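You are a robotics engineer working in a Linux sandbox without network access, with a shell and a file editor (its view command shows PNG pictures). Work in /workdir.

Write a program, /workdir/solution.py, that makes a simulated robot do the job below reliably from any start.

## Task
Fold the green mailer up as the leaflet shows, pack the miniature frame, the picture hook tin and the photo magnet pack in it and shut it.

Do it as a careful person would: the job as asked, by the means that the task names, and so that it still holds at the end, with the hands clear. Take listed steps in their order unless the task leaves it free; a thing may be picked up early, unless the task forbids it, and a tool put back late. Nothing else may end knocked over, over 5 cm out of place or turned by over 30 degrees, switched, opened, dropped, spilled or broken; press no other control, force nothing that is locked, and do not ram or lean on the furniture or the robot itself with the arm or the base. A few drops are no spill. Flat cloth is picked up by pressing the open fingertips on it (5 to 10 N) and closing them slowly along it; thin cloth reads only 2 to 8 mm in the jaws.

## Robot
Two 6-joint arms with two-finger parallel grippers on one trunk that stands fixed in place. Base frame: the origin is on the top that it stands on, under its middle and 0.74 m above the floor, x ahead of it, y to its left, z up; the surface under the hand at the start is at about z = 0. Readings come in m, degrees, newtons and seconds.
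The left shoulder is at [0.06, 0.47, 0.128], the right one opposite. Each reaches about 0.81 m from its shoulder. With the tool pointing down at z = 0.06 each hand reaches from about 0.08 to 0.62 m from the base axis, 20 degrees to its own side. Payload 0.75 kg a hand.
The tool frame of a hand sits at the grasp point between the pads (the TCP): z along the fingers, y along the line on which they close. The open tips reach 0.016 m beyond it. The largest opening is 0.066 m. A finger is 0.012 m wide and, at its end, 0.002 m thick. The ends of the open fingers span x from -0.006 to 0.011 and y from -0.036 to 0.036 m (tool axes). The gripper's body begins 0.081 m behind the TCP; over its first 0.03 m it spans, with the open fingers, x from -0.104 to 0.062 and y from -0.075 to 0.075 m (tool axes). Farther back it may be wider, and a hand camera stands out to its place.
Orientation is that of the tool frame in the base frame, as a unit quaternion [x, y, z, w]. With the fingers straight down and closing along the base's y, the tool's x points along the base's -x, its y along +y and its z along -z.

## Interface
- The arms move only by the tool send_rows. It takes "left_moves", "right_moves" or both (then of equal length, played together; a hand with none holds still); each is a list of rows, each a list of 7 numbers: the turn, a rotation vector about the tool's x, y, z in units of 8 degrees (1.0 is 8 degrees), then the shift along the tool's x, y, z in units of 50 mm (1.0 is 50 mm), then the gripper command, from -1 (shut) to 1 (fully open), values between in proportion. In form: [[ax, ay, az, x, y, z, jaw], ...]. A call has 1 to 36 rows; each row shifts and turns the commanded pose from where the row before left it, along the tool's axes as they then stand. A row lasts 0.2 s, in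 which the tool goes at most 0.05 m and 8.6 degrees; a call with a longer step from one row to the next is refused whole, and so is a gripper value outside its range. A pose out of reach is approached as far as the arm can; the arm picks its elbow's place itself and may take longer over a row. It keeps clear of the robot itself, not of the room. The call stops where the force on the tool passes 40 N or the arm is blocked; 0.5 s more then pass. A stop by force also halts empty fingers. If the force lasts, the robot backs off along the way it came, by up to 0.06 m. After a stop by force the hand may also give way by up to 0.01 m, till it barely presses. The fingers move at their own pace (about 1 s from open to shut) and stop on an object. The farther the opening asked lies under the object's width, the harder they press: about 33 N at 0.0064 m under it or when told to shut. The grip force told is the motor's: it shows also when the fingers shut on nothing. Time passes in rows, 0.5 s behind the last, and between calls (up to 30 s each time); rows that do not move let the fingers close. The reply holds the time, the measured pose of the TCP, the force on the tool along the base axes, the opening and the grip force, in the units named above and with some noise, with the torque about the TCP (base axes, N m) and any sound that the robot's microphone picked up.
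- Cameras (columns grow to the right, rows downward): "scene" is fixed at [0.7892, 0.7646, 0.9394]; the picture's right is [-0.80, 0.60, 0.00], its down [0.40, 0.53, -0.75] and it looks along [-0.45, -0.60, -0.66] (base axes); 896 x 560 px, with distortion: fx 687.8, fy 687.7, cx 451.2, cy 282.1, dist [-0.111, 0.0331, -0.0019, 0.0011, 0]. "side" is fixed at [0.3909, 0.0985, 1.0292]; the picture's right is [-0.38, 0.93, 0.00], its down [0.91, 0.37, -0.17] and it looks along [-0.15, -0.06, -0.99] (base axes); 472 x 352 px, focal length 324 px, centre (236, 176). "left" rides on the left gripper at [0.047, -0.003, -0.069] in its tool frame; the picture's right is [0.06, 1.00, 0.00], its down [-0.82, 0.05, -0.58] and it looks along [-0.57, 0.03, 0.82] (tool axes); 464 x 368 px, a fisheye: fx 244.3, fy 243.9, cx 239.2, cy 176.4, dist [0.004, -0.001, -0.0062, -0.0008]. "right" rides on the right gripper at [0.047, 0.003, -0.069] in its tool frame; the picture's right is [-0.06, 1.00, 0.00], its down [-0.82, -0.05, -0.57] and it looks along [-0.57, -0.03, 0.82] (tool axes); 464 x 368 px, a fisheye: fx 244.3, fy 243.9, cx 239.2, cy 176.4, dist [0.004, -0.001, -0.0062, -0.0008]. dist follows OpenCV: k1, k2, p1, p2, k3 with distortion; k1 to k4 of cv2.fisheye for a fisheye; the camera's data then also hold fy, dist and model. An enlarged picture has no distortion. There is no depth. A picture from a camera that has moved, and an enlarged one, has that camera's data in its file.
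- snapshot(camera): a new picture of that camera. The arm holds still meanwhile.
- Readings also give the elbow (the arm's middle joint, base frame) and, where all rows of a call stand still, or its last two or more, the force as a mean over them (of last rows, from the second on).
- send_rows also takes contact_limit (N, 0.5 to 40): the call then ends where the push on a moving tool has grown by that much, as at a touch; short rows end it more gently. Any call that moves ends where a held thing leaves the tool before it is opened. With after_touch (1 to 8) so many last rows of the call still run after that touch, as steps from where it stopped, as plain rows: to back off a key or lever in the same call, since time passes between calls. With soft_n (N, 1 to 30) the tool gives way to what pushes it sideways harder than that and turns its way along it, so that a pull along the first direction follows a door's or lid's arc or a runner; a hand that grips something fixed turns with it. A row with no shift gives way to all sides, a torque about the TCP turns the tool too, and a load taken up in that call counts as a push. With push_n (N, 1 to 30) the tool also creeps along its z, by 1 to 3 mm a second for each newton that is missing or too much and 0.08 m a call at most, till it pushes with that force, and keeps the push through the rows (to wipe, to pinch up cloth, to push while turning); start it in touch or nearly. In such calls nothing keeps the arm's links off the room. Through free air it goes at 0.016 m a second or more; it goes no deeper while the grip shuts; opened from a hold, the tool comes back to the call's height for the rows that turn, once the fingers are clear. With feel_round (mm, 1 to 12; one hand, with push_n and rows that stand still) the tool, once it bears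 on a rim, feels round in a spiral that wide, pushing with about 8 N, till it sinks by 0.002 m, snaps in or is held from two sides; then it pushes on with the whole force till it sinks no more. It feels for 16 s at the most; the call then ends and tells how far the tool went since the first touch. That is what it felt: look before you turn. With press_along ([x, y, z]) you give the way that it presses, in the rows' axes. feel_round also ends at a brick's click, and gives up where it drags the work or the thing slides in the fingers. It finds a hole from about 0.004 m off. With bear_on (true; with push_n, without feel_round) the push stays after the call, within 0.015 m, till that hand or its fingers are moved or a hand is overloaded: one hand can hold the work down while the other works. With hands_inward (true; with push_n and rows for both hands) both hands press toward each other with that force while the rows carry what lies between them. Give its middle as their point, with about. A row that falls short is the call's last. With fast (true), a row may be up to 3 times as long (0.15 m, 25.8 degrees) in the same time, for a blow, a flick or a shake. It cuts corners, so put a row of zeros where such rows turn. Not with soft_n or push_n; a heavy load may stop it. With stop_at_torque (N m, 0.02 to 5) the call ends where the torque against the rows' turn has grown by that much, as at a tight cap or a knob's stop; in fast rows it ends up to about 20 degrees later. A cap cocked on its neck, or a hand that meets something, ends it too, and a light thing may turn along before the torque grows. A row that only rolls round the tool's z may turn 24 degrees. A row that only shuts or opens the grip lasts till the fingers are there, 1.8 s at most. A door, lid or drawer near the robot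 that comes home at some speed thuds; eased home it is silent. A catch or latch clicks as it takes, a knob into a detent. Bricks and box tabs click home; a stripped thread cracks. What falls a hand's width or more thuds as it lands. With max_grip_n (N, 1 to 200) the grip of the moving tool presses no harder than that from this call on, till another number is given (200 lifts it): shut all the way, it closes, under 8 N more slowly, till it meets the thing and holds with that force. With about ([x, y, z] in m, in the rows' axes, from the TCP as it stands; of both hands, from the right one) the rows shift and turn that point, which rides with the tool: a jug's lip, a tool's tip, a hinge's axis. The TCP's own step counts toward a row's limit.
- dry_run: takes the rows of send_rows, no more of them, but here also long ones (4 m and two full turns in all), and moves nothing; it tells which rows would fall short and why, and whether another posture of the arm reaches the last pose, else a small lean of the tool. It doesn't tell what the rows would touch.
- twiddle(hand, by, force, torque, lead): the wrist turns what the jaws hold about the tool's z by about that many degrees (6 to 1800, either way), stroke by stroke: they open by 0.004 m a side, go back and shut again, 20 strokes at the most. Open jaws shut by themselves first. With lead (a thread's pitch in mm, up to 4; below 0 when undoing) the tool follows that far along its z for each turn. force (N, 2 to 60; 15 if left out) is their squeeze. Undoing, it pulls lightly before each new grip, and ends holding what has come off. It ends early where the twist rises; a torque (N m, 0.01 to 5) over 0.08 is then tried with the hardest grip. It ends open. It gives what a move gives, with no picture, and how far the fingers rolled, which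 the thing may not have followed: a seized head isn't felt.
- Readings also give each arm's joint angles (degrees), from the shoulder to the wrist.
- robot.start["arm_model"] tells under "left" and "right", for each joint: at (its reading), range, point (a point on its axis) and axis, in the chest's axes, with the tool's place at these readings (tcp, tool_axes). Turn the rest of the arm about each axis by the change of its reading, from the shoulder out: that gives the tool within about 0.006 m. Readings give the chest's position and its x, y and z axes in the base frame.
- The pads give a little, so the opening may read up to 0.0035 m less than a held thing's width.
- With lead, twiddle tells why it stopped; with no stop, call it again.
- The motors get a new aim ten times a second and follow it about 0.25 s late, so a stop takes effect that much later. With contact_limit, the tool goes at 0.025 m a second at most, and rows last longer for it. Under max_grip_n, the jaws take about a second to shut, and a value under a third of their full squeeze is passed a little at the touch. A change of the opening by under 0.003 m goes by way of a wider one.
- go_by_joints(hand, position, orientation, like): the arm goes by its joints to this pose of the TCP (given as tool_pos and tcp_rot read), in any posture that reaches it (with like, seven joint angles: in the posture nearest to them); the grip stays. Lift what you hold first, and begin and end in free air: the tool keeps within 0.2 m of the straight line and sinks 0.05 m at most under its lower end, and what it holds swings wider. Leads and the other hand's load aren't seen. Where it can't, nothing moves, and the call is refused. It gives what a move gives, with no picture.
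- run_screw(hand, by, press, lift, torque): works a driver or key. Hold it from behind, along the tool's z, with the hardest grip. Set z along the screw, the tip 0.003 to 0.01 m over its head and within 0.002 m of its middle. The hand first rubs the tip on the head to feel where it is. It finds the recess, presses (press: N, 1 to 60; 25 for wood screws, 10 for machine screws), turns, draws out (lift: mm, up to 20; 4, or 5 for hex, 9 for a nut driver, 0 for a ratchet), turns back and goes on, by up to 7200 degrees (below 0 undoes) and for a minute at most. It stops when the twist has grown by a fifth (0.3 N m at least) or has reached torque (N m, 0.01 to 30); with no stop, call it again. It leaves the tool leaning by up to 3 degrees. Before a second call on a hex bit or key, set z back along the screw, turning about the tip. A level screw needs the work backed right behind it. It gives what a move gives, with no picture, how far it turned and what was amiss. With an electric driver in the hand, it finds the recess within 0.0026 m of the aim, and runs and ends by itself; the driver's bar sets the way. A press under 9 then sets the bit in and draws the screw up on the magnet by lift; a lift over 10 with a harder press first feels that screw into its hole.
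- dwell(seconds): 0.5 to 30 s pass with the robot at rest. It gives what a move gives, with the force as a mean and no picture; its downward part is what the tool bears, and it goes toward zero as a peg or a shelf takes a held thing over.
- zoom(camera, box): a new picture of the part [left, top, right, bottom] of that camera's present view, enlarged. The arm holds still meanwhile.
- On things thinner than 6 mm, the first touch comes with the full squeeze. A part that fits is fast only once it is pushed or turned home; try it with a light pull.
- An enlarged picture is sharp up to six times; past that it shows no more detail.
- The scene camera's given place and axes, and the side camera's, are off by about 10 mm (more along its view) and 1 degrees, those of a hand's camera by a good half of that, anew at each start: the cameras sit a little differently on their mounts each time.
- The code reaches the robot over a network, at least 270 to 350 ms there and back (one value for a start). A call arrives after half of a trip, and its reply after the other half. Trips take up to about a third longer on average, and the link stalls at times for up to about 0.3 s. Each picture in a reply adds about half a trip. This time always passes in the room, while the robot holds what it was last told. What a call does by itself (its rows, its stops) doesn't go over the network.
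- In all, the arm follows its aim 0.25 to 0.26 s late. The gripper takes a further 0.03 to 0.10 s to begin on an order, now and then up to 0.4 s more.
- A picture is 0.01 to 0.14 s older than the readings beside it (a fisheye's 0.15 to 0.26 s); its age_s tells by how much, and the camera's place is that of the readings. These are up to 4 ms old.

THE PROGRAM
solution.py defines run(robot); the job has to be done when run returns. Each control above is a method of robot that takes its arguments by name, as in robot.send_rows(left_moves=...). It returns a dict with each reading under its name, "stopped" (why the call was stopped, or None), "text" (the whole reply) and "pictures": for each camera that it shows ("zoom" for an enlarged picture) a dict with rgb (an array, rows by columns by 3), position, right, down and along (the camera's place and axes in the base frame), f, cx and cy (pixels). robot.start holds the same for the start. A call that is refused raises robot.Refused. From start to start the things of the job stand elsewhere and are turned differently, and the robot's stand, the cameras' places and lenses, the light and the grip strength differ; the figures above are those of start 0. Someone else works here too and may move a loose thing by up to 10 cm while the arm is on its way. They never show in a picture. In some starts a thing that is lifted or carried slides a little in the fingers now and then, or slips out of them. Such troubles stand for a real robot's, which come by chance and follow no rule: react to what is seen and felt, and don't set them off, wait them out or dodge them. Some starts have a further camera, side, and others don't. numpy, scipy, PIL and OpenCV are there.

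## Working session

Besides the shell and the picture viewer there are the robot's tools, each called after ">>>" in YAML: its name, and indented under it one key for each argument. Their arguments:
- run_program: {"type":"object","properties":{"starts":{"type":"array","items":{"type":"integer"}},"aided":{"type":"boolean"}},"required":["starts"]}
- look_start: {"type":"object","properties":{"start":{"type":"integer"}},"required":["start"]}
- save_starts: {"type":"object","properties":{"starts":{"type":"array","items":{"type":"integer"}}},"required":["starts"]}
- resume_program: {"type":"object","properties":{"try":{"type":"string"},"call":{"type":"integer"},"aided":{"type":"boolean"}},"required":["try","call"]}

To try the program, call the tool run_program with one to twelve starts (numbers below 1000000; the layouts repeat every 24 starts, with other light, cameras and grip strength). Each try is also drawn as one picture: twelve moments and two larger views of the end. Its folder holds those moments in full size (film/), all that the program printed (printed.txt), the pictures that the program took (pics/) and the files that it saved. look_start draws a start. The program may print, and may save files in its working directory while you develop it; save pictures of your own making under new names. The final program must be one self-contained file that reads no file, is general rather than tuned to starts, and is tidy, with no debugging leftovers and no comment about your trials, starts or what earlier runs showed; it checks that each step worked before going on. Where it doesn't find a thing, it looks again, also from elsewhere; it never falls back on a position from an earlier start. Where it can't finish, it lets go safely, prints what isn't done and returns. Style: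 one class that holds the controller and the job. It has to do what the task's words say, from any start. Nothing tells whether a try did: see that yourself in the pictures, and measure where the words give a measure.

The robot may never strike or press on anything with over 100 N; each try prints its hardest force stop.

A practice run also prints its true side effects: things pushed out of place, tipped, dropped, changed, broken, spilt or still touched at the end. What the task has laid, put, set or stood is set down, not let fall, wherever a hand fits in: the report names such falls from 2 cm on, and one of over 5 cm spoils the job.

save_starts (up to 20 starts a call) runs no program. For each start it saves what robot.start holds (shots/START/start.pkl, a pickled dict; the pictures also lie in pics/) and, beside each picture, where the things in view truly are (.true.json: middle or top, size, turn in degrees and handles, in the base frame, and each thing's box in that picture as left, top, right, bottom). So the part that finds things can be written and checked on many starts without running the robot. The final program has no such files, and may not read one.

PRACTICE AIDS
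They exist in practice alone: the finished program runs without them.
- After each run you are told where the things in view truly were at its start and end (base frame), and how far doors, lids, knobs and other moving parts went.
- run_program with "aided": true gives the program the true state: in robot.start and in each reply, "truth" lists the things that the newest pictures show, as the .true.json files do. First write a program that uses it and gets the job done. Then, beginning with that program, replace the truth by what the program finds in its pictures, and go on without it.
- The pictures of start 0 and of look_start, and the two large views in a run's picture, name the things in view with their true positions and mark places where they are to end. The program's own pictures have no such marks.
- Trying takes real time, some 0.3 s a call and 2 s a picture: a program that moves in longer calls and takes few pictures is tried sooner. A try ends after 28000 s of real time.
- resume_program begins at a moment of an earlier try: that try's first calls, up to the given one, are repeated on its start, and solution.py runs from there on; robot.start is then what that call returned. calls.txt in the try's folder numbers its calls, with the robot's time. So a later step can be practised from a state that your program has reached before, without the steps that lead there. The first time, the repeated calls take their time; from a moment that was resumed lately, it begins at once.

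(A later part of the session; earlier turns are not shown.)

```bash
cd /workdir && cat dev/src/d_job.py
```

```text
    # Getting to know the scene

    def survey(self):
        """Find the blank, calibrate arms and cameras on it, and measure where the table ends."""
        self.park(*HANDS)
        self.state[:] = 0
        for hand in HANDS:
            self.anchor(hand)
        whole = self.view_of('scene', self.call('snapshot', camera='scene')['pictures']['scene'])
        self.state[:3] = 230, 0, 0
        self.state[:3] = self.search(whole, self.state, 240, np.arange(-180, 180, 5))
        middle = self.to_base((-70, 0, 0))
        views = []
        state = self.add_view(views, self.state, self.scene_view(middle, 400))
        for hand in HANDS:
            side = SIDE[hand]
            for x, y, z, tilt, toward, roll in TOUR:
                tip = np.array([x, side * y + state[1] / 2 + 10 + 35 * side, z])
                self.go({hand: Pose(tip, tool(tilt, side * toward, roll if side > 0 else 180 - roll), OPEN)})
                self.call('dwell', seconds=0.5)
                state = self.add_view(views, state, self.hand_view(hand))
                self.state = state[:STATE_SIZE].copy()
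                self.anchor(hand)
            self.rise(hand, 170)
            self.park(hand)
        state = self.add_view(views, state, self.scene_view(middle, 400))
        names = [view['name'] for view in views]
        if names.count('scene') < 2 or min(map(names.count, HANDS)) < 6:
            raise RuntimeError('the blank was not seen well enough')
        self.state = self.calibrate(views, state, 0, (4, 2, 2)).state[:STATE_SIZE]
        self.table_edge = self.find_table_edge(views)
        for hand in HANDS:
            self.anchor(hand)

    def is_at(self, goal):
        return (abs(goal - self.state[:3]) < [22, 22, 9]).all()

    def keep_at(self, goal):
        if not self.is_at(goal):
            self.let_go()
            self.slide(goal)

    def slide(self, goal):
        """Slide the mailer to an x, y and yaw under two fingertips."""
        self.look()
        yaw, height = self.state[2], 120
        if self.angle('back') < 30:
            spots = {'left': ((10, 82), tool(20, 95 - yaw)), 'right': ((0, -110), tool(10, -95 - yaw, 180))}
        else:
            spots = {'left': ((-15, 135), tool(35, 82)), 'right': ((-15, -135), tool(35, -82, 180))}

        def above(z):
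            return {hand: self.pose((*spot, z), axes) for hand, (spot, axes) in spots.items()}

        self.go(above(height))
        self.look()
        self.fly(above(16))
        self.land(above(6), 6)
        for attempt in range(6):
            self.look()
            box = self.state[:3].copy()
            if (abs(goal - box) < [8, 8, 3.5]).all():
                break
            stages = np.linspace(box, box + (goal - box) * [1.05, 1.05, 1.25], int(abs(goal - box)[2] / 10) + 2)
            paths = {}
            for hand in spots:
                tips = [self.to_base(self.to_mailer(self.goal[hand].tip), stage) for stage in stages]
                paths[hand] = [Pose(end, self.goal[hand].axes, 0, 1.2 * unit(end - start) - 7 * UP)
                               for start, end in zip(tips, tips[1:])]
            self.move(paths, speed=90)
            self.state[:3] = goal
        self.fly({hand: [Pose(self.here(hand).tip + z * UP, self.goal[hand].axes) for z in (4, 30, height)]
                  for hand in spots})
        self.look()
        if not self.is_at(goal):
            raise RuntimeError('the mailer did not slide into place')

    # Lifting flat flaps

    def lift_flap(self, hand, creases, hinge, azimuth, edge, overhang=False):
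        """Get the outer fingertip of the open hand under a flap and lift it. Returns the table's height as felt.

        `edge(slope, less)` gives the distance from the hinge and the height of a point short of the flap's end.
        Where the flap lies flat on the table, a first push and lift leaves its edge a little raised, and a second,
        more slanted push goes under it.
        """
        outward, width = rz(azimuth)[:, 0], edge(0, 0)[0]
        press, table = 0, 0 if overhang else 2

        def at(x, z, tilt, push=0, press=0):
            return self.pose([*hinge, 0] + x * outward + z * UP, tool(tilt, azimuth), OPEN, 1,
                             -push * outward - press * UP)

        def fingertip():
            here = self.here(hand)
            point = self.to_mailer(here.tip + here.axes[:, 1] * OPEN / 2) - [*hinge, 0]
            return point @ outward, point[2]

        def push_in(tilt, push):
            nonlocal press, table
            self.move({hand: [at(width + 5, 18, tilt), at(width + 4, 10, tilt)]})
            self.land({hand: at(width + 4, table - 1, tilt)}, 3)
            start, table = fingertip()
            self.move({hand: [at(x, table, tilt, force, press) for x, force in
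                              ((start, 0), (width, 2), (width, push), (width, push))]}, speed=20, steady=True)
            end, height = fingertip()
            if height > table + 1.6:
                press += 3
            elif end > width + 3 and start - end < 3:
                press -= 3
                self.move({hand: [at(width, table, tilt, push, press)] * 2}, steady=True)

        def guesses(*slopes):
            shares = (1,) if len(creases) == 1 else (0.5, 0.25, 0.25)
            return {crease: [share * slope for slope in slopes] for crease, share in zip(creases, shares)}

        self.fly({hand: [at(width + 12, 110, 10), at(width + 12, 45, 10)]})
        for attempt in range(6):
            self.look(guesses(0, 12, 25) if attempt else None)
            slope = max(0, sum(map(self.angle, creases)))
            x, z = edge(slope, 0)
            low, depth = max(z - 12, -10 if overhang else table + 2), 0
            if z - low > 3:
                depth = 1 + 0.35 * (z - low)
                self.move({hand: [at(x + 12, z + 20, 22), at(x + 11, low, 22)]})
                self.move({hand: [at(x - depth + 1, low, 22, 2), at(x - depth, low, 22, 3)]}, speed=40, hold=1)
            else:
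                push_in(8, 5)
                self.move({hand: at(width, table + 16, 8)}, speed=100, steady=True)
                push_in(20, 4.5)
            self.move({hand: [at(*edge(angle, max(less, depth)) + [0, table], tilt, push) for angle, less, tilt, push in
                              ((13, 0, 20, 4), (28, 1, 23, 3), (44, 5, 26, 2.5), (62, 13, 27, 2))
                              if angle > min(slope, 50)]}, speed=80)
            self.look(guesses(62, 45, 20, 0))
            if sum(map(self.angle, creases)) > 35:
                return table
            self.fly({hand: [self.shifted(hand, 25 * outward), at(width + 12, 45, 10)]})
        raise RuntimeError(f'the {creases[0]} flap did not come up')

    @staticmethod
    def plain_edge(width):
        return lambda slope, less: (width - less) * np.array([cos(slope), sin(slope)])

    def behind_flap(self, hinge, azimuth, length, table=0):
        """Poses of the outer fingertip behind a lifted flap; `firm` allows for the spring of its crease."""
        outward = rz(azimuth)[:, 0]

        def at(angle, radius, tilt, jaw, firm=0):
            point = [*hinge, 1.5 + table] + arc(outward, radius, angle) + arc(outward, -2, angle + 90)
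            force = arc(outward, firm * (0.42 * angle + 7) * length * 0.0135 / radius, angle + 90)
            return self.pose(point, tool(tilt, azimuth), jaw, 1, force)
        return at

    def crease_front(self):
        """Bend the front wall up once while the blank is flat, so that a finger can get behind it later."""
        overhang = self.table_edge < 405
        self.slide(np.array([305 if overhang else min(295, self.table_edge - 155), -135, 4]))
        holding = tool(35, 82)
        self.go({'left': self.pose((-15, 20, 110), holding), 'right': self.pose((135, -45, 110), tool(10, 0), OPEN)})
        self.press_down('left', (-15, 15), holding, over=30)
        table = self.lift_flap('right', ['front'], (56.5, -45), 0, self.plain_edge(71), overhang)
        at = self.behind_flap((56.5, -45), 0, 183, table)
        self.move({'right': sweep(at, [(70, 56, 25, 60, 1), (98, 56, 25, 50, 1), (40, 56, 25, 50, 0)], 15)
                   + [at(40, 85, 20, 50)]}, speed=120)
        self.rise('right', 110)
        self.rise('left', 110)
        self.look({'front': (50, 35, 10)})

    def crease_back_ear(self):
        """Bend one ear of the back wall half way up, as a handle for that wall."""
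        self.keep_at(np.array([305, -135, 4]))
        holding = tool(24, -20, -90)
        self.go({'left': self.pose((-60, 160, 130), tool(15, 90), OPEN), 'right': self.pose((-85, -20, 130), holding)})
        self.press_down('right', (-95, -20), holding)
        table = self.lift_flap('left', ['back ear+'], (-97, 90), 90, self.plain_edge(53.8))
        at = self.behind_flap((-97, 90), 90, 66, table)
        self.move({'left': sweep(at, [(60, 40, 27, 66, 1), (88, 40, 25, 60, 1), (35, 40, 25, 60, 0)], 15)
                   + [at(35, 70, 25, 60)]})
        self.rise('left', 110)
        self.rise('right', 110)
        self.look({'back ear+': (46, 30, 10)})

    # The front and back walls

    @staticmethod
    def wall_force(angle, radius, way):
        """The force that bends a wall this far; past 130 degrees its ears bear on the card and have to give."""
        torque = 2.5 * (0.42 * angle + 7) + np.interp(angle, [130, 140, 150, 165], [0, 250, 750, 1100])
        return arc((way, 0, 0), torque / radius, 90 + min(angle + 22, 180))

    def creep(self, hand, at, angle, height):
        """Lean on an overfolded wall till the fingertip has sunk to a height; only so will it stay upright."""
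        for _ in range(10):
            force = self.call('dwell', seconds=2)[hand + '_force'][2]
            if self.low_fingertip(hand) <= height:
                break
            if force < 24:
                angle += min(4, (27 - force) / 2.5)
                self.move({hand: at(angle)}, speed=40)

    def low_fingertip(self, hand):
        here = self.here(hand)
        return here.tip[2] - abs(here.axes[2, 1]) * here.jaw / 2

    def raise_back(self):
        """Turn the back wall up by its ear, and press it well past upright with the other hand."""
        flat = self.angle('back') < 20
        if flat:
            self.fold_in('back ear+', self.crease_back_ear, 30)
        self.keep_at(np.array([305, -135, 4]))
        holding = tool(12, -90, -90)
        self.go({'left': self.pose((-60, 300, 220), tool(25, 65), 30), 'right': self.pose((10, -200, 110), holding)})
        self.swing_wrist('left', self.pose((-60, 280, 200), tool(30, 60, 180), 30), True)
        self.press_down('right', (10 if self.table_edge > 350 else -5, -190), holding, 6)
        self.look()
        box = None

        def on_ear(wall, ear, twist=0, press=0, lead=0, jaw=0, back_off=0):
            axes, origin = folded({'back': wall, 'back ear+': ear})['back ear+']
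            grip = ry(lead) @ axes @ rz(twist) @ tool(90, 90, 180)
            point = axes @ [-56.5 - np.interp(wall, [45, 128], [48, 43]), 106, 1.5] + origin
            return self.pose(point - back_off * grip[:, 2], grip, jaw, 0, -press * UP, box)

        turn = [(45, 35, 8, 1.5, 14), (88, 5, 22, 2, 10), (128, -20, 22, 4, 5), (150, -38, 17, 3, 0)]
        wall, ear = self.angle('back'), self.angle('back ear+')
        twist, pinched = np.interp(wall, [0, 45, 88], [-12, 8, 22]), 52 if flat else ear
        self.fly({'left': [on_ear(wall, ear + 2, twist, jaw=36, back_off=gap) for gap in (100, 50)]})
        self.look()
        self.move({'left': [on_ear(wall, pinched - 4, twist, jaw=30, back_off=25), on_ear(wall, pinched, twist, jaw=16)]},
                  speed=80)
        self.move({'left': on_ear(wall, pinched, twist)}, hold=3)
        box = self.state[:3].copy()
        self.move({'left': sweep(on_ear, [(wall, pinched, twist, 0, 0), *(row for row in turn[:3] if row[0] > wall)])},
                  speed=70)
        self.look({'back': (122, 110, 0), 'lid': (0, 12), 'back ear+': (-15, 40)})
        if self.angle('back') < 95:
            raise RuntimeError('the back wall did not come up')
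        roll = self.state[2] - 152

        def on_wall(angle, firm=1, gap=3):
            point = [-56.5, 10, 1.5] + arc((-1, 0, 0), 62, angle) + arc((-1, 0, 0), -gap, angle + 90)
            return self.pose(point, tool(25, -132, roll), force=firm * self.wall_force(angle, 62, -1))

        self.fly({'right': [self.shifted('right', 30 * UP), self.pose((-10, -230, 70), holding),
                            self.pose((-70, -200, 80), tool(15, -132, roll)),
                            self.pose((-55, 10, 80), tool(25, -132, roll)), on_wall(128, 0, 15)]})
        further = sweep(on_ear, turn[2:], 5)
        self.move({'left': further, 'right': [on_wall(a) for a in np.linspace(128, 152, len(further))]}, speed=40)
        self.move({'left': on_ear(158, -45, 17, jaw=18)._replace(axes=further[-1].axes), 'right': on_wall(153)},
                  speed=40, hold=2)
        self.creep('right', on_wall, 153, 26)
        self.move({'left': [on_ear(150, -38, 17, jaw=18)] + [on_ear(150, -38, 17)] * 4, 'right': on_wall(152, 0.5)},
                  speed=50)
        self.move({'left': [on_ear(140, -34, 18, 2)] + [on_ear(128, -28, 22, 3)] * 3,
                   'right': [on_wall(143, 0.2), on_wall(128, 0, 15), self.pose((-60, -60, 90), tool(25, -132, roll)),
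                             self.pose((-60, -220, 110), tool(10, -120, -120))]}, speed=120)
        self.move({'left': sweep(on_ear, [(128, -28, 22, 3), (95, -25, 22, 0)], 15)}, speed=100)
        self.move({'left': [on_ear(95, -25, 22, jaw=30)] * 4 + [on_ear(95, -25, 22, jaw=30, back_off=70)]}, speed=100)
        self.expect({'back': 90, 'back ear+': -25, 'back ear-': -30})
        self.move({'left': self.pose((-60, 290, 190), tool(40, 70, 180)),
                   'right': self.pose((60, -200, 130), tool(10, -45, -45))})
        self.swing_wrist('left', self.pose((-20, 280, 200), tool(25, 90)), False)
        self.look({'back': (90, 80, 100, 60), 'lid': (0, 10, -10), 'back ear+': (-25,), 'back ear-': (-30,)})
        self.expect({'wing+': 0.1, 'wing-': 0.1})

    def raise_front(self):
        """Push the front wall over from behind, well past upright."""
        holding = tool(35, 82)
        self.slide(self.station(1))
        self.go({'right': self.pose((130, -60, 120), tool(10, 0), 60)})
        self.fly({'right': self.pose((130, 20, 100), tool(10, 0), 60)})
        self.press_down('left', (-28, 120), holding, over=40)
        self.look()
        behind = self.behind_flap((56.5, 30), 0, 183)

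        def at(angle, radius=60, tilt=24, jaw=34, firm=1):
            force = rz(self.state[2]) @ self.wall_force(angle, radius, 1)
            return behind(angle, radius, tilt, jaw)._replace(force=firm * force)

        turn = [(30, 58, 15, 60, 0), (60, 56, 20, 60, 1), (90, 56, 24, 50, 1), (120, 58, 24, 40, 1),
                (135, 58, 24, 36, 1), (147, 60, 24, 34, 1)]
        self.move({'right': [at(30, 90, 12, 60, 0)] + sweep(at, turn[:4])}, speed=100)
< truncated lines 283-442 >
...      self.move({hand: [Pose(self.to_base(self.to_mailer(here.tip), stage), rz(stage[2] - box[2]) @ here.axes, 0,
                                   -3 * UP) for stage in np.linspace(box, goal, 4)[1:]]}, speed=100)
            self.state[:3] = goal
            self.hold_on(hand, 7)
            self.look()
        if not self.is_at(goal):
            raise RuntimeError('the box did not follow the hand')

    def clamp_front(self, hand):
        if not self.holder or self.holder[0] != hand:
            self.let_go()
            self.clamp(hand, (56.5, 57 * SIDE[hand]), tool(0, 0, 90 - 90 * SIDE[hand]), 24, 38)

    def free_box(self):
        """Leave the box standing free at its second station."""
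        self.let_go()
        self.look()
        if not self.is_at(self.station(-1)):
            self.clamp_front('left' if self.to_base((56.5, 0, 0))[1] > 0 else 'right')
            self.carry()
            self.let_go()

    # Packing

    def grasp_axes(self, name, place):
        """The fingers straddle a thing's width; the wrist leans away from the shoulder, if the box leaves room."""
        away = bearing(place[:2] - [60, 470])
        length, width, _ = THINGS[name]
        turns = wrap(place[2] - away + np.array([0, 180])) if length > width else range(-150, 151, 30)
        return max((tool(12, away + turn, -90) for turn in sorted(turns, key=abs)),
                   key=lambda axes: min(15, self.clearance(Pose(np.r_[place[:2], 10], axes))))

    def go_round(self, pose):
        """Take the left hand to a pose by a way that passes the lid at a distance."""
        ends = [self.goal['left'], pose]
        if min(self.to_mailer(end.tip)[0] for end in ends) < 0:
            for end in ends:
                x, y, z = self.to_mailer(end.tip)
                if y < 215:
                    self.go({'left': end._replace(tip=self.to_base((x, 235, z)))})
        self.go({'left': pose})

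    def locate(self, name):
        """Bring the left hand over a thing and return its place, looking from elsewhere if it isn't seen."""
        middle = np.array([190., 340, 0])
        place = self.find_thing(self.scene_view(middle, 330), name, middle, 270, 2)
        for lookout in (*LOOKOUTS, None):
            for _ in range(3):
                if place is None:
                    break
                self.go_round(Pose(np.r_[place[:2], 110], self.grasp_axes(name, place), OPEN))
                over, place = place, self.find_thing(self.hand_view('left'), name, place, 110, 1)
                if place is not None and np.linalg.norm((place - over)[:2]) < 15:
                    return place
            if lookout:
                self.go_round(Pose(np.array(lookout[:3]), tool(10, lookout[3], -90), OPEN))
                place = self.find_thing(self.hand_view('left'), name, middle, 270, 2)
        raise RuntimeError(f'the {name} was not found')

    def holds(self, name):
        return THINGS[name][1] - 8 < self.opening('left') < OPEN - 3

    def pack(self, name):
        """Take a thing from where it lies and set it down in the box; if that fails, it is put back."""
        self.free_box()
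        self.park('right')
        place = self.locate(name)
        axes = self.grasp_axes(name, place)

        def at(z, jaw):
            return Pose(np.r_[place[:2], z], axes, jaw)

        self.fly({'left': at(40, OPEN)})
        if self.move({'left': at(10, OPEN)}, speed=80)[0] or self.here('left').tip[2] > 16:
            raise RuntimeError(f'the fingers did not get round the {name}')
        self.move({'left': at(10, 0)}, hold=2)
        try:
            self.fly({'left': at(105, 0)})
            self.stow(name)
        except RuntimeError:
            if self.holds(name):
                self.rise('left', 110)
                self.go_round(at(105, 0))
                self.move({'left': [at(10, 0), at(10, OPEN)]}, speed=80, hold=2)
            raise

    def stow(self, name):
        """Set the held thing down in the middle of the box, on those that are already there."""
        height = 7 + THING_HEIGHT * list(THINGS).index(name)

        def at(x, y, z, jaw=0):
            return self.pose((x, y, z), tool(12, 0, -90), jaw)

        def check_hold():
            if not self.holds(name):
                raise RuntimeError(f'the {name} is not in the fingers')

        check_hold()
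        self.go_round(at(25, 150, 105))
        self.look()
        check_hold()
        self.fly({'left': [at(15, 0, 100), at(-6, 0, 85)]})
        check_hold()
        self.move({'left': at(-7, 0, height + 9)}, speed=120)
        self.move({'left': at(-7, 0, height)}, speed=40, hold=1)
        check_hold()
        if self.here('left').tip[2] > height + 14:
            raise RuntimeError(f'the {name} did not go down into the box')
        self.move({'left': at(-7, 0, height, OPEN)}, hold=1)
        self.fly({'left': [at(-5, 0, 90, OPEN), at(15, 0, 125, OPEN)]})
        seen = self.find_thing(self.hand_view('left'), name, self.to_base((0, 0, 0)), 60, 1, height + 12)
        self.fly({'left': at(30, 150, 130, OPEN)})
        if seen is None:
            raise RuntimeError(f'the {name} is not seen in the box')

    # The lid

    def crease_tuck(self):
        """Pinch the flap at the lid's end and turn it over."""
        self.free_box()
        self.go({'left': self.pose((30, 230, 170), tool(10, 90), 40)})
        self.clamp_front('right')
        self.look({'lid': (0, 10)})
        lid = self.angle('back') + self.angle('lid') - 90

        def at(angle, lead=0, jaw=0, y=65):
            axes, origin = folded({'back': 90, 'lid': lid, 'tuck': angle})['tuck']
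            return self.pose(axes @ [-256, y, 1.5] + origin, ry(lead) @ axes @ tool(90, 90, 180), jaw)

        start = self.angle('tuck')
        self.go({'left': self.pose((0, 200, 200), tool(30, 90), 40)})
        self.swing_wrist('left', at(start, 0, 40, 130), True)
        self.fly({'left': at(start, 0, 40, 100)})
        self.move({'left': at(start, 0, 40)}, speed=100)
        self.insist('left', [at(start)], hold=3)
        self.move({'left': sweep(at, [(start, 0), (60, 8), (114, 22)])})
        self.move({'left': sweep(at, [(114, 22), (60, 0)])})
        self.move({'left': at(60, 0, 40)}, hold=1)
        self.fly({'left': at(60, 0, 40, 170)})
        self.swing_wrist('left', self.pose((0, 260, 200), tool(30, 90), OPEN), False)
        self.look({'tuck': (55, 40, 70, 0), 'lid': (self.angle('lid'),)})

    def fold_wing(self, side):
        """Fold in a wing of the lid, as the ears were."""
        hand, wing = HAND_AT[side], 'wing' + SUFFIX[side]
        self.clamp_front(HAND_AT[-side])
        self.carry()
        lean = np.tan(np.radians(self.angle('back') + self.angle('lid') - 90))

        def at(inward, outward, jaw=OPEN, leaning=1):
            point = (inward - 56.5 + 58 * leaning * lean, side * (82 + outward), 130)
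            return self.pose(point, tool(73, 90 * side, 90), jaw, side)

        self.go({hand: self.pose((0, 200 * side, 170), tool(30, 90 * side, 90 - 90 * side), OPEN)})
        self.swing_wrist(hand, at(30, 130), True)
        self.fly({hand: at(30, 85)})
        if self.angle(wing) < 15:
            self.move({hand: [at(30, 60), at(30, 35), at(60, 40), at(72, 42, 52), at(76, 42, 44)]}, speed=80)
            self.fly({hand: [at(60, 55), at(50, 74)]})
        self.fly({hand: at(-16, 72)})
        self.move({hand: [at(*spot) for spot in ((-18, 42), (5, 42), (22, 38), (36, 28), (43, 13), (44, -3), (39, -18),
                                                 (32, -30))]}, speed=80)
        self.move({hand: [at(20, -30, 40, 0.6), at(8, -30, 16, 0.3), at(4, -30, 4, 0)]}, speed=40, hold=2)
        self.move({hand: [at(23, -30, 24, 0), at(45, -30, 50, 0), *(at(45, y, 54, 0) for y in (-30, -3, 55)),
                          at(45, 110, OPEN, 0)]}, speed=100)
        self.swing_wrist(hand, self.pose((30, 230 * side, 170), tool(10, 90 * side, 90 - 90 * side), OPEN), False)
        self.expect({wing: 90})

    def fold_wings(self):
        """Fold both wings in; they can only be seen well once the hands are away."""
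        for side, sign in SUFFIX.items():
            if self.angle('wing' + sign) < 72:
                self.fold_wing(side)
        self.let_go()
        self.park(*HANDS)
        self.look({'wing+': (90, 60, 10), 'wing-': (90, 60, 10), 'lid': (self.angle('lid'),)})
        if min(self.angle('wing+'), self.angle('wing-')) < 72:
            raise RuntimeError('a wing did not stay folded')

    def astride(self, lid, tuck):
        """The open hand across the ridge of lid and flap: one fingertip behind the lid, one before the flap."""
        def way(angle):
            return np.array([sin(angle), 0, cos(angle)])

        ridge = [-56.5, -15, 72.3] + 108.7 * way(lid)
        front = ridge + 48 * way(lid + tuck) - 1.5 * way(lid + tuck + 90)
        down_lid = min(45, np.sqrt((48 * cos(tuck)) ** 2 + 63 ** 2 - 48 ** 2) - 48 * cos(tuck))
        span = front - (ridge - down_lid * way(lid) - 1.5 * way(lid + 90))
        across, width = way(max(80, bearing(span[::-2]))), np.linalg.norm(span)
        fingers = rotation(20 * across) @ np.cross([0, 1, 0], across)
        return self.pose(front - width / 2 * across, np.c_[np.cross(fingers, across), -across, fingers], min(OPEN, width))

    def lead_tuck_in(self):
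        """Bring the lid down with its flap pinched toward it, so that the flap passes inside the front wall."""
        lid, tuck = self.angle('back') + self.angle('lid') - 90, self.angle('tuck')
        first = self.astride(lid, tuck)
        self.go({'right': Pose(first.tip - 60 * first.axes[:, 2], first.axes, OPEN)})
        self.fly({'right': Pose(first.tip - 20 * first.axes[:, 2], first.axes, OPEN)})
        trail = np.zeros(3)
        for stages in ([(lid, tuck), (25, 70), (38, 82), (42, 95)], [(42, 95), (45, 106), (48, 114)],
                       [(48, 114), (57, 115), (62, 112)]):
            poses = sweep(self.astride, [(max(angle, min(lid, 48)), bend) for angle, bend in stages], 3)
            self.move({'right': [pose._replace(tip=pose.tip + trail) for pose in poses]}, speed=50, spin=20)
            trail = np.clip(trail + 0.7 * (poses[-1].tip - self.here('right').tip), -10, 10)

    def shut(self):
        """Shut the lid against a fingertip behind the box, and see from the side that it stays down."""
        self.free_box()
        backing = tool(55, 135)
        self.go({'left': self.pose((-100, 150, 110), backing)})
        self.look()
        self.fly({'left': [self.pose((-90, 10, 62), backing), self.pose((-72, -5, 58), backing)]})
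        self.move({'left': self.pose((-58, -10, 58), backing)}, speed=40)
        self.look({'lid': (self.angle('lid'),), 'tuck': (self.angle('tuck'),)})

        def on_lid(lid, tilt, press=0):
            return self.pose([-56.5, -15, 72.3] + ry(lid) @ [-1.5, 0, 64], ry(tilt) @ rx(20) @ tool(0, 0, 180), OPEN, 1,
                             -press * UP)

        if self.angle('lid') < 62:
            self.lead_tuck_in()
        else:
            self.go({'right': on_lid(64, 15)._replace(tip=on_lid(64, 15).tip + 60 * UP)})
        self.move({'right': [on_lid(64, 15), on_lid(70, 5), on_lid(78, 0), on_lid(86, 0), on_lid(92, 0, 3)]},
                  speed=50, spin=20, hold=2)
        self.fly({'right': [self.shifted('right', 90 * UP), self.shifted('right', (0, -150, 100))],
                  'left': [self.shifted('left', (-20, 20, 10)), self.shifted('left', (-30, 150, 70))]})
        self.park('left')
        self.go({'right': self.pose((20, -200, 130), tool(15, -90, 90), OPEN)})
        self.look({'lid': (90, 75, 50), 'tuck': (88, 95, 58)})
        self.park('right')
        if self.angle('lid') < 82:
            raise RuntimeError('the lid did not stay shut')

    # The whole job

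    def fold_in(self, crease, action, angle=70):
        """Work on a crease till it is seen to stay at an angle or more, three times at most."""
        for _ in range(3):
            if self.angle(crease) < angle:
                action()
        if self.angle(crease) < angle:
            raise RuntimeError(f'the {crease} crease did not stay folded')

    def clear_hands(self):
        """Let go, draw each hand back along its fingers, and take it away to its own side."""
        self.holder = None
        for hand in HANDS:
            self.anchor(hand)
            self.goal[hand] = self.goal[hand]._replace(jaw=min(OPEN, self.opening(hand) + 14))
            with suppress(RuntimeError):
                self.move({hand: self.goal[hand]}, hold=2, steady=True)
        for hand in HANDS:
            here, side = self.goal[hand], SIDE[hand]
            x, y, z = here.tip - 80 * here.axes[:, 2] * (here.tip[2] < 160)
            for spot in (x, y, z), (x, side * max(side * y, side * self.state[1] + 230), max(z, 190)):
                with suppress(RuntimeError):
                    self.fly({hand: here._replace(tip=np.array(spot))}, speed=120)
            with suppress(RuntimeError):
                self.park(hand)

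    def attempt(self, step, tries=3):
        """Do a step; when it goes wrong, clear the hands, see how things stand, and begin it again."""
        for number in range(tries):
            try:
                if number and self.table_edge:
                    self.look()
                return step()
            except (RuntimeError, ValueError, cv2.error) as trouble:
                self.trouble = trouble  #DEV
                self.clear_hands()
                if number == tries - 1:
                    raise RuntimeError(trouble) from trouble

    def steps(self):
        return [('finding the mailer', self.survey),
                ('creasing the front wall', lambda: self.fold_in('front', self.crease_front, 30)),
                ('raising the back wall', lambda: self.fold_in('back', self.raise_back, 84)),
                ('raising the front wall', lambda: self.fold_in('front', self.raise_front, 84)),
                ('folding in the left ears', lambda: self.fold_ears(1)),
                ('rolling the left side', lambda: self.roll_side(1)),
                ('folding in the right ears', lambda: self.fold_ears(-1)),
                ('rolling the right side', lambda: self.roll_side(-1)),
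                *((f'packing the {name}', lambda name=name: self.pack(name)) for name in THINGS),
                ('bending the flap of the lid', lambda: self.fold_in('tuck', self.crease_tuck, 40)),
                ('folding in the wings', self.fold_wings),
                ('shutting the lid', self.shut)]

    def work(self):
        steps = self.steps()
        for index, (_, step) in enumerate(steps):
            try:
                self.attempt(step)
            except RuntimeError as trouble:
                print(f'Stopped, because {trouble}. Not done: {", ".join(name for name, _ in steps[index:])}.')
                return
        print('The mailer is folded up, packed and shut.')
```

```bash
cd /workdir && cat dev/src/e_run.py; cat dev/mk2.py; cat dev/devrun.py
```

```text
def run(robot):
    MailerPacker(robot).work()
"mk2.py first last [runprefix]: dev build;  mk2.py final"
import sys,pickle,glob,base64
src=''.join(open(f).read() for f in sorted(glob.glob('/workdir/dev/src/*.py')))
if sys.argv[1]=='final':
    open('/workdir/solution.py','w').write(''.join(l for l in src.splitlines(True) if '#DEV' not in l)); sys.exit()
first,last=int(sys.argv[1]),int(sys.argv[2]); st='STATES={}\n'
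if first:
    S={}
    for d in sum((glob.glob(f'/workdir/runs/{p}*') for p in sys.argv[3:]),[]):
        n,b=pickle.load(open(d+'/marks.pkl','rb'))[first]; print(d.split('/')[-1],'call',n); st=f'STATE_={base64.b64encode(b)!r}\n'
dev=open('/workdir/dev/devrun.py').read()
open('/workdir/solution.py','w').write(src+f'NSRC={src.count(chr(10))}; FIRST={first}; LAST={last}; SAVE=1\n'+dev+st+('STATE=base64.b64decode(STATE_)\n' if first else 'STATE=None\n'))
import pickle,time,traceback,inspect,base64
LOG=open('log.txt','w')
def log(*a): print(*a,file=LOG,flush=True)
def ri(v): return str(np.round(v).astype(int).tolist()).replace(' ','')
def short(n):
    w=n.split()[2:]; g={'right':'+','left':'-'}.get(w[0],''); w=' '.join(w[1:] if g else w)
    return {'front wall':'front','back wall':'back','front ear':'front ear','back ear':'back ear','lid wing':'wing','outer wall':'outer','wall top':'top','inner wall':'inner','lid':'lid','tuck flap':'tuck'}.get(w,w.split()[-1])+g
AB=lambda n:n.replace('front ear','fe').replace('back ear','be').replace('front','F').replace('back','B').replace('outer','o').replace('inner','i').replace('top','t').replace('wing','w')
def where():
    f=[x for x in inspect.stack(0)[1:] if x.lineno<NSRC and x.function not in('move','fly','go','insist','play','call','<lambda>','land','look')]
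    return ' '.join(f'{x.function}:{x.lineno}' for x in f[:1])
class DevPacker(MailerPacker):
    def __init__(s,robot):
        s.fresh=set(); s.lastpic=-9; s.n=0; s.tr={}; s.ta={}; s.last={}
        if STATE:
            s.robot=robot; s.reading=robot.start; d=pickle.loads(STATE); s.__dict__.update(d)
            s.goal={h:Pose(*g) for h,g in s.goal.items()}; s.holder=s.holder and (s.holder[0],Pose(*s.holder[1]))
        else: super().__init__(robot)
        s.marks={}; s.pics=[]; s.looks=[]; s.take(robot.start)
    def mark(s,name):
        d={k:v for k,v in s.__dict__.items() if k not in('robot','reading','marks','pics','looks','views')}; d['goal']={h:tuple(g) for h,g in s.goal.items()}; d['holder']=s.holder and (s.holder[0],tuple(s.holder[1]))
        d['scene']={k:v for k,v in s.scene.items() if k!='rgb'}|{'rgb':np.zeros(s.scene['rgb'].shape[:2]+(0,))}
        s.marks[name]=(s.n,pickle.dumps(d)); pickle.dump(s.marks,open('marks.pkl','wb')); log('MARK',name,s.n,'t',round(s.reading['time']),'cpu',round(time.process_time()),'real',time.strftime('%H:%M'))
    def take(s,r):
        if 'truth' in r: s.fresh=(s.fresh if 'pictures' in r and r['pictures'] and s.n-s.lastpic==1 else set())|{short(t['name']) for t in r['truth'] if 'now' in t and t['name'].startswith('green mailer ')}
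        if r.get('pictures'): s.lastpic=s.n
        for t in r.get('truth',[]):
            s.tr[t['name']]=t
            if 'now' in t and t['name'].startswith('green mailer '): s.ta[short(t['name'])]=t['now']
    def call(s,control,**k):
        try: r=super().call(control,**k)
        except RuntimeError as e: s.n+=REFUSED_COUNTS; log('  REFUSED',where(),str(e)[:200]); raise
        s.n+=1; s.take(r)
        if r.get('stopped'): log('  STOP',where(),r['stopped'][:110])
        for l in r['text'].split('\n'):
            if 'heard' in l or 'short' in l: log('  TEXT',l[:140])
        return r
    def truebox(s):
        m=s.tr.get('green mailer'); return np.array([m['centre'][0]*1000,m['centre'][1]*1000,wrap(m['yaw']-90)]) if m else s.state[:3].copy()
    def changes(s):
        now=dict(s.ta); m=s.tr.get('green mailer'); o=[f'{AB(k)}={v:.0f}' for k,v in now.items() if abs(v-s.last.get(k,0))>=1.5 and s.last.update({k:v}) is None]
        if m:
            b=ri(s.truebox())+(f" tilt{m['tilt']}" if m['tilt'] else '')
            if b!=s.last.get('box'): o.append('box'+b); s.last['box']=b
        return ' '.join(o)
    def move(s,paths,**k):
        r=super().move(paths,**k); T=rz(-s.state[2])
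        log(f' m{s.n} {where()}',' | '.join(f"{h[0].upper()}{ri(s.to_mailer(s.here(h).tip))} e{ri(T@(s.here(h).tip-s.goal[h].tip))} F{ri(T@s.reading[h+'_force'])} w{s.opening(h):.0f}" for h in paths),s.changes())
        return r
    def track(s,views,guesses):
        x0=s.state.copy(); b=super().track(views,guesses); x=b.state; s.views=(views,x); d=x[:3]-s.truebox()
        log(f'L{s.n} {where()}',''.join(v['name'][0] for v in views),f"{b.hits}/{b.misses}/{b.stray}",'err',d.round(1),'slack',[round(float(np.linalg.norm(x[49+6*i:52+6*i])),1) for i,v in enumerate(views) if v['name']!='scene'],
            ' '.join(f"{AB(n)}:{x[i]:.0f}({s.ta.get(n,0):.0f}{'' if n in s.fresh else '?'})" for n,i in CREASE.items() if n in guesses or (n in s.fresh and abs(x[i]-s.ta[n])>5)),s.changes())
        s.save(views,dict(x0=x0,guesses=guesses,x=x)); return b
    def save(s,views,d):
        if SAVE: pickle.dump(d|dict(locked=s.locked,edge=s.table_edge,ta=dict(s.ta),box=s.truebox(),tr={n:s.tr.get(n) for n in THINGS},mounts=s.mounts,scene={k:v for k,v in s.scene.items() if k!='rgb'},where=where(),
            views=[{k:v[k] for k in('name','focal','centre','size','joints','reading') if k in v}|{'jpg':cv2.imencode('.jpg',v['rgb'][...,::-1],[cv2.IMWRITE_JPEG_QUALITY,93,cv2.IMWRITE_JPEG_SAMPLING_FACTOR,cv2.IMWRITE_JPEG_SAMPLING_FACTOR_444])[1]} for v in views]),open(f'look{s.n:04d}.pkl','wb'))
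    def view_of(s,name,picture):
        v=super().view_of(name,picture); v['reading']={k:x for k,x in s.reading.items() if k.startswith(HANDS)}; return v
    def add_view(s,views,state,view):
        n=len(views); x=super().add_view(views,state,view); m=view.get('match'); log(f' cal{s.n}',view['name'],m and (int(m['hits']),int(m['misses'])),'' if len(views)>n else 'REJECTED'); s.save([view],dict(x0=state,x=x,cal=1)); return x
    def survey(s):
        super().survey(); log('CAL err',(s.state[:3]-s.truebox()).round(1),'edge',s.table_edge,'L',s.state[19:31].round(1),'R',s.state[31:43].round(1))
    def find_thing(s,view,name,*a):
        p=super().find_thing(view,name,*a); t=s.tr.get(name)
        log(f'T{s.n}',view['name'],name,p if p is None else p.round(),round(s.score,2),t and p is not None and ('err',(p[:2]-np.array(t['centre'][:2])*1000).round(1),wrap(p[2]-t['yaw'],180))); s.save([view],dict(x0=s.state.copy(),x=s.state.copy(),thing=(name,a))); return p
    def clear_hands(s):
        e=s.__dict__.pop('trouble',None); log('TROUBLE',repr(e)[:200],e and [f'{f.name}:{f.lineno}' for f in traceback.extract_tb(e.__traceback__)[1:] if f.lineno<NSRC]); s.shot(); super().clear_hands()
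    def shot(s):
        v=s.scene_view(s.to_base((0,0,50)),260); cv2.imwrite(f'shot{s.n:04d}.jpg',v['rgb'][...,::-1])
REFUSED_COUNTS=0
def run(robot):
    s=DevPacker(robot); steps=s.steps()
    try:
        for i in range(FIRST,min(LAST+1,len(steps))):
            log('==',i,steps[i][0]); s.attempt(steps[i][1]); s.mark(i+1)
        log('DONE',{AB(k):round(v) for k,v in s.ta.items()},[(ri(s.to_mailer(np.array(s.tr[n]['centre'])*1000))) for n in THINGS if n in s.tr])
    except Exception as e:
        log('FAILED',repr(e)[:200],[f'{f.name}:{f.lineno}' for f in traceback.extract_tb(e.__traceback__)[1:] if f.lineno<NSRC]); s.shot()
```

```bash
cd /workdir && sed -n 280,445p dev/src/d_job.py
```

```text
        turn = [(30, 58, 15, 60, 0), (60, 56, 20, 60, 1), (90, 56, 24, 50, 1), (120, 58, 24, 40, 1),
                (135, 58, 24, 36, 1), (147, 60, 24, 34, 1)]
        self.move({'right': [at(30, 90, 12, 60, 0)] + sweep(at, turn[:4])}, speed=100)
        self.move({'right': sweep(at, turn[3:])}, speed=50)
        self.creep('right', at, 147, 28)
        self.move({'right': sweep(at, [(152, 60, 24, 34, 0.5), (140, 56, 24, 36, 0.2), (85, 55, 24, 50, 0),
                                       (70, 55, 24, 50, 0), (70, 90, 12, 50, 0)], 15)})
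        self.expect({'front': 88, 'front ear+': -30, 'front ear-': -30})
        self.rise('right', 120)
        self.rise('left', 130)
        self.look({'front': (88, 76, 100, 50), 'front ear+': (-30,), 'front ear-': (-30,)})

    # The sides

    def fold_ear(self, side, way):
        """Fold in an ear of the front (way 1) or back (way -1) wall: sweep it round, then squeeze it to the wall."""
        hand, wall = HAND_AT[side], 'front' if way > 0 else 'back'
        ear = f'{wall} ear{SUFFIX[side]}'
        lean = np.tan(np.radians(90 - self.angle(wall)))

        def at(inward, outward, z, jaw=OPEN, firm=0, leaning=1):
            axes = tool(55 if way > 0 else np.interp(outward, [-16, 24], [73, 56]), 90 * side, 90)
            point = (way * (56.5 - inward + leaning * lean * z), side * (90 + outward), z)
            return self.pose(point, axes, jaw, -way * side, firm * unit([-way * outward, -side * inward, 0]))

        if not self.is_at(self.station(side)):
            raise RuntimeError('the box was pushed out of place')
        self.fly({hand: [at(30, 130, 100), at(12, 90, 40)]})
        if self.angle(ear) < 15:
            self.fly({hand: at(12, 60, 32)})
            self.move({hand: [at(12, 18, 30), at(36, 25, 30), at(50, 33, 30, 52), at(58, 35, 30, 40)]}, speed=80)
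            self.fly({hand: [at(45, 45, 30), at(40, 68, 34)]})
        self.fly({hand: at(-24, 67, 34)})
        self.move({hand: [at(-25, 35, 30), at(-5, 35, 30), at(10, 32, 30, firm=0.3), at(24, 24, 30, firm=0.6),
                          at(33, 12, 32, firm=0.8), at(37, -2, 36, firm=1), at(36, -16, 41, firm=1),
                          at(32, -27, 44, firm=1)]}, speed=80)
        self.move({hand: [at(20, -27, 44, 40, 0, 0.6), at(8, -27, 44, 16, 0, 0.3), at(5, -27, 44, 4, 0, 0)]},
                  speed=40, hold=2)
        self.fly({hand: [at(23, -27, 44, 20, 0, 0), *(at(43, y, 44, 40, 0, 0) for y in (-27, -27, -3, 45)),
                         at(43, 90, 60, OPEN, 0, 0)]}, speed=100)
        self.look({ear: (90, 70, 45, 10, -30), wall: (90,)})

    def station(self, side):
        """Where the box stands while a side is made; it stays at the second place to be packed and shut."""
        return np.array([277, -118, 0] if side > 0 else [min(280, self.table_edge - 65), 5, 0])

    def hold_for(self, side):
        """Bring the box to a side's station and have the other hand hold it.

        The right hand stands on the base, where it also keeps the lid from leaning in; the left one pinches the
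        finished side.
        """
        if side > 0:
            self.keep_at(self.station(side))
            if not self.holder:
                holding = tool(15, -60, 180)
                self.go({'right': self.pose((20, -60, 140), holding)})
                self.fly({'right': self.pose((15, -46, 40), holding)})
                self.press_down('right', (-9, -46), holding, over=25)
        else:
            if not self.holder:
                self.clamp('left', (14, 90), tool(0, 90), 30, 22)
            self.carry()

    def clamp(self, hand, spot, axes, jaw, height):
        """Hold the box by a wall."""
        def at(z, jaw):
            return self.pose((*spot, z), axes, jaw)

        self.go({hand: at(125, jaw)})
        self.look()
        self.fly({hand: at(90, jaw)})
        self.move({hand: at(height, jaw)}, speed=100)
        self.insist(hand, [at(height, 0)], hold=3, steady=True)
        self.move({hand: at(height, 0)._replace(force=-6 * UP)}, steady=True)
        self.hold_on(hand, 6)

    def fold_ears(self, side):
        hand = HAND_AT[side]
        self.hold_for(side)
        self.swing_wrist(hand, self.pose((70, 200 * side, 150), tool(55, 90 * side, 90), OPEN), True)
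        self.look()
        for way, wall in ((1, 'front'), (-1, 'back')):
            self.fold_in(f'{wall} ear{SUFFIX[side]}', lambda: self.fold_ear(side, way))
        self.move({hand: self.pose((0, 230 * side, 170), tool(40, 90 * side, 90), OPEN)})
        self.swing_wrist(hand, self.pose((0, 230 * side, 150), tool(10, 90 * side, 90 - 90 * side), OPEN), False)

    @staticmethod
    def side_point(angle, along, share=0.51, most=90):
        """Y and Z of a point along a side's inner wall when that points an angle above the outward level."""
        outer = min(most, share * angle)
        parts = ((71.1, outer), (6.9, (outer + angle) / 2), (along, angle))
        return [93.2, 1.5] + sum(length * np.array([cos(slope), sin(slope)]) for length, slope in parts)

    def roll_side(self, side):
        """Raise a side, roll its inner wall down over the ears, and press its tabs into the slots."""
        hand, sign = HAND_AT[side], SUFFIX[side]
        self.hold_for(side)

        def at(y, z, tilt, jaw=OPEN, finger=1, press=0):
            return self.pose((14, side * y, z), tool(tilt, 90 * side, 90 - 90 * side), jaw, finger * side, -press * UP)

        def over(angle, along, tilt):
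            return at(*self.side_point(angle, along, 0.7, 84) + [3 * sin(angle), -3 * cos(angle)], tilt, finger=-1)

        if side > 0:
            self.lift_flap(hand, ['outer+', 'top+', 'inner+'], (8, 93.2), 90,
                           lambda slope, less: self.side_point(slope, 71.3 - less) - [93.2, 0])
        else:
            self.look()
            self.fly({hand: [at(252, 110, 20), at(252, 30, 30), at(252, 9, 30)]})
            holder = other, held = self.holder
            tipping, pivot = rotation(10 * side * rz(self.state[2])[:, 0]), self.to_base((0, -95 * side, 0))
            tipped = Pose(pivot + tipping @ (held.tip - pivot), tipping @ held.axes, 0, -2 * UP)
            self.move({other: tipped}, spin=12, steady=True)
            self.move({hand: at(232, 9, 30)}, speed=60)
            self.move({hand: [at(*self.side_point(angle, 64), 30) for angle in (14, 26)], other: [tipped, held]},
                      speed=80, spin=12, steady=True)
            self.holder = holder
            self.move({hand: [at(*self.side_point(45, 60), 27), at(*self.side_point(70, 56), 27)]}, speed=100)
        self.move({hand: [at(*self.side_point(angle, 50), 27) for angle in range(85, 135, 15)]}, speed=100)
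        self.fly({hand: [at(*self.side_point(100, 50), 27), at(*self.side_point(70, 50), 27), at(200, 130, 27),
                         at(225, 140, 27, finger=-1)]})
        self.look({'outer' + sign: (35, 20, 0), 'top' + sign: (12,), 'inner' + sign: (12,)})
        self.move({hand: [at(220, 80, 30, finger=-1)] + [over(angle, 56, 30) for angle in range(45, 140, 15)]}, speed=100)
        self.move({hand: [over(150, 56, 28), over(165, 55, 25), over(180, 54, 22)]}, speed=50)
        self.move({hand: [over(195, 54, 19), over(210, 54, 16)]}, speed=40)
        self.insist(hand, [at(97, z, tilt, jaw, press=2) for z, tilt, jaw in
                           ((28, 12, 52), (20, 10, 44), (17, 8, 36), (17, 6, 30))], speed=30)
        self.move({hand: at(97, 17, 4, 26, press=1)})
        heard = self.insist(hand, [at(90, 17, 2, 0)], hold=6)
        for jaw, z, press in ((7, 11, 10), (8, 8, 10), (9, 5, 10), (10, 5, 12)):
            if 'click' in heard:
                break
            heard = self.move({hand: at(90, z, 2, jaw, 0, press)}, hold=5)[1]
        if 'click' not in heard:
            raise RuntimeError('the tabs of a side did not click home')
        z = self.here(hand).tip[2]
        self.move({hand: at(90, z, -3, 9, 0, 3)}, steady=True)
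        self.insist(hand, [at(90, z, -3, 0, 0, 3)], hold=2, steady=True)
        self.expect({'outer' + sign: 90, 'top' + sign: 82, 'inner' + sign: 98, 'front ear' + sign: 90,
                     'back ear' + sign: 90}, for_good=True)
        self.let_go()
        self.hold_on(hand, 3)

    def let_go(self):
        """Take the holding hand off the mailer, to its own side."""
        if self.holder:
            hand = self.holder[0]
            point = self.to_mailer(self.goal[hand].tip)
            jaw = 26 if point[2] > 20 or abs(point[1]) > 70 else 0
            axes = rz(-self.state[2]) @ self.goal[hand].axes
            self.move({hand: self.shifted(hand, 0 * UP, jaw)}, hold=2, steady=True)
            self.fly({hand: [self.shifted(hand, (110 - point[2]) * UP),
                             self.pose((max(30, point[0] + 20), 220 * SIDE[hand], 150), axes, jaw)]})

    def carry(self):
        """Draw the box to its second station by the wall that is held, unless it is there."""
        self.look()
        box, goal, hand = self.state[:3].copy(), self.station(-1), self.holder[0]
        if not self.is_at(goal):
            here = self.here(hand)
            self.move({hand: [Pose(self.to_base(self.to_mailer(here.tip), stage), rz(stage[2] - box[2]) @ here.axes, 0,
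                                   -3 * UP) for stage in np.linspace(box, goal, 4)[1:]]}, speed=100)
            self.state[:3] = goal
            self.hold_on(hand, 7)
```

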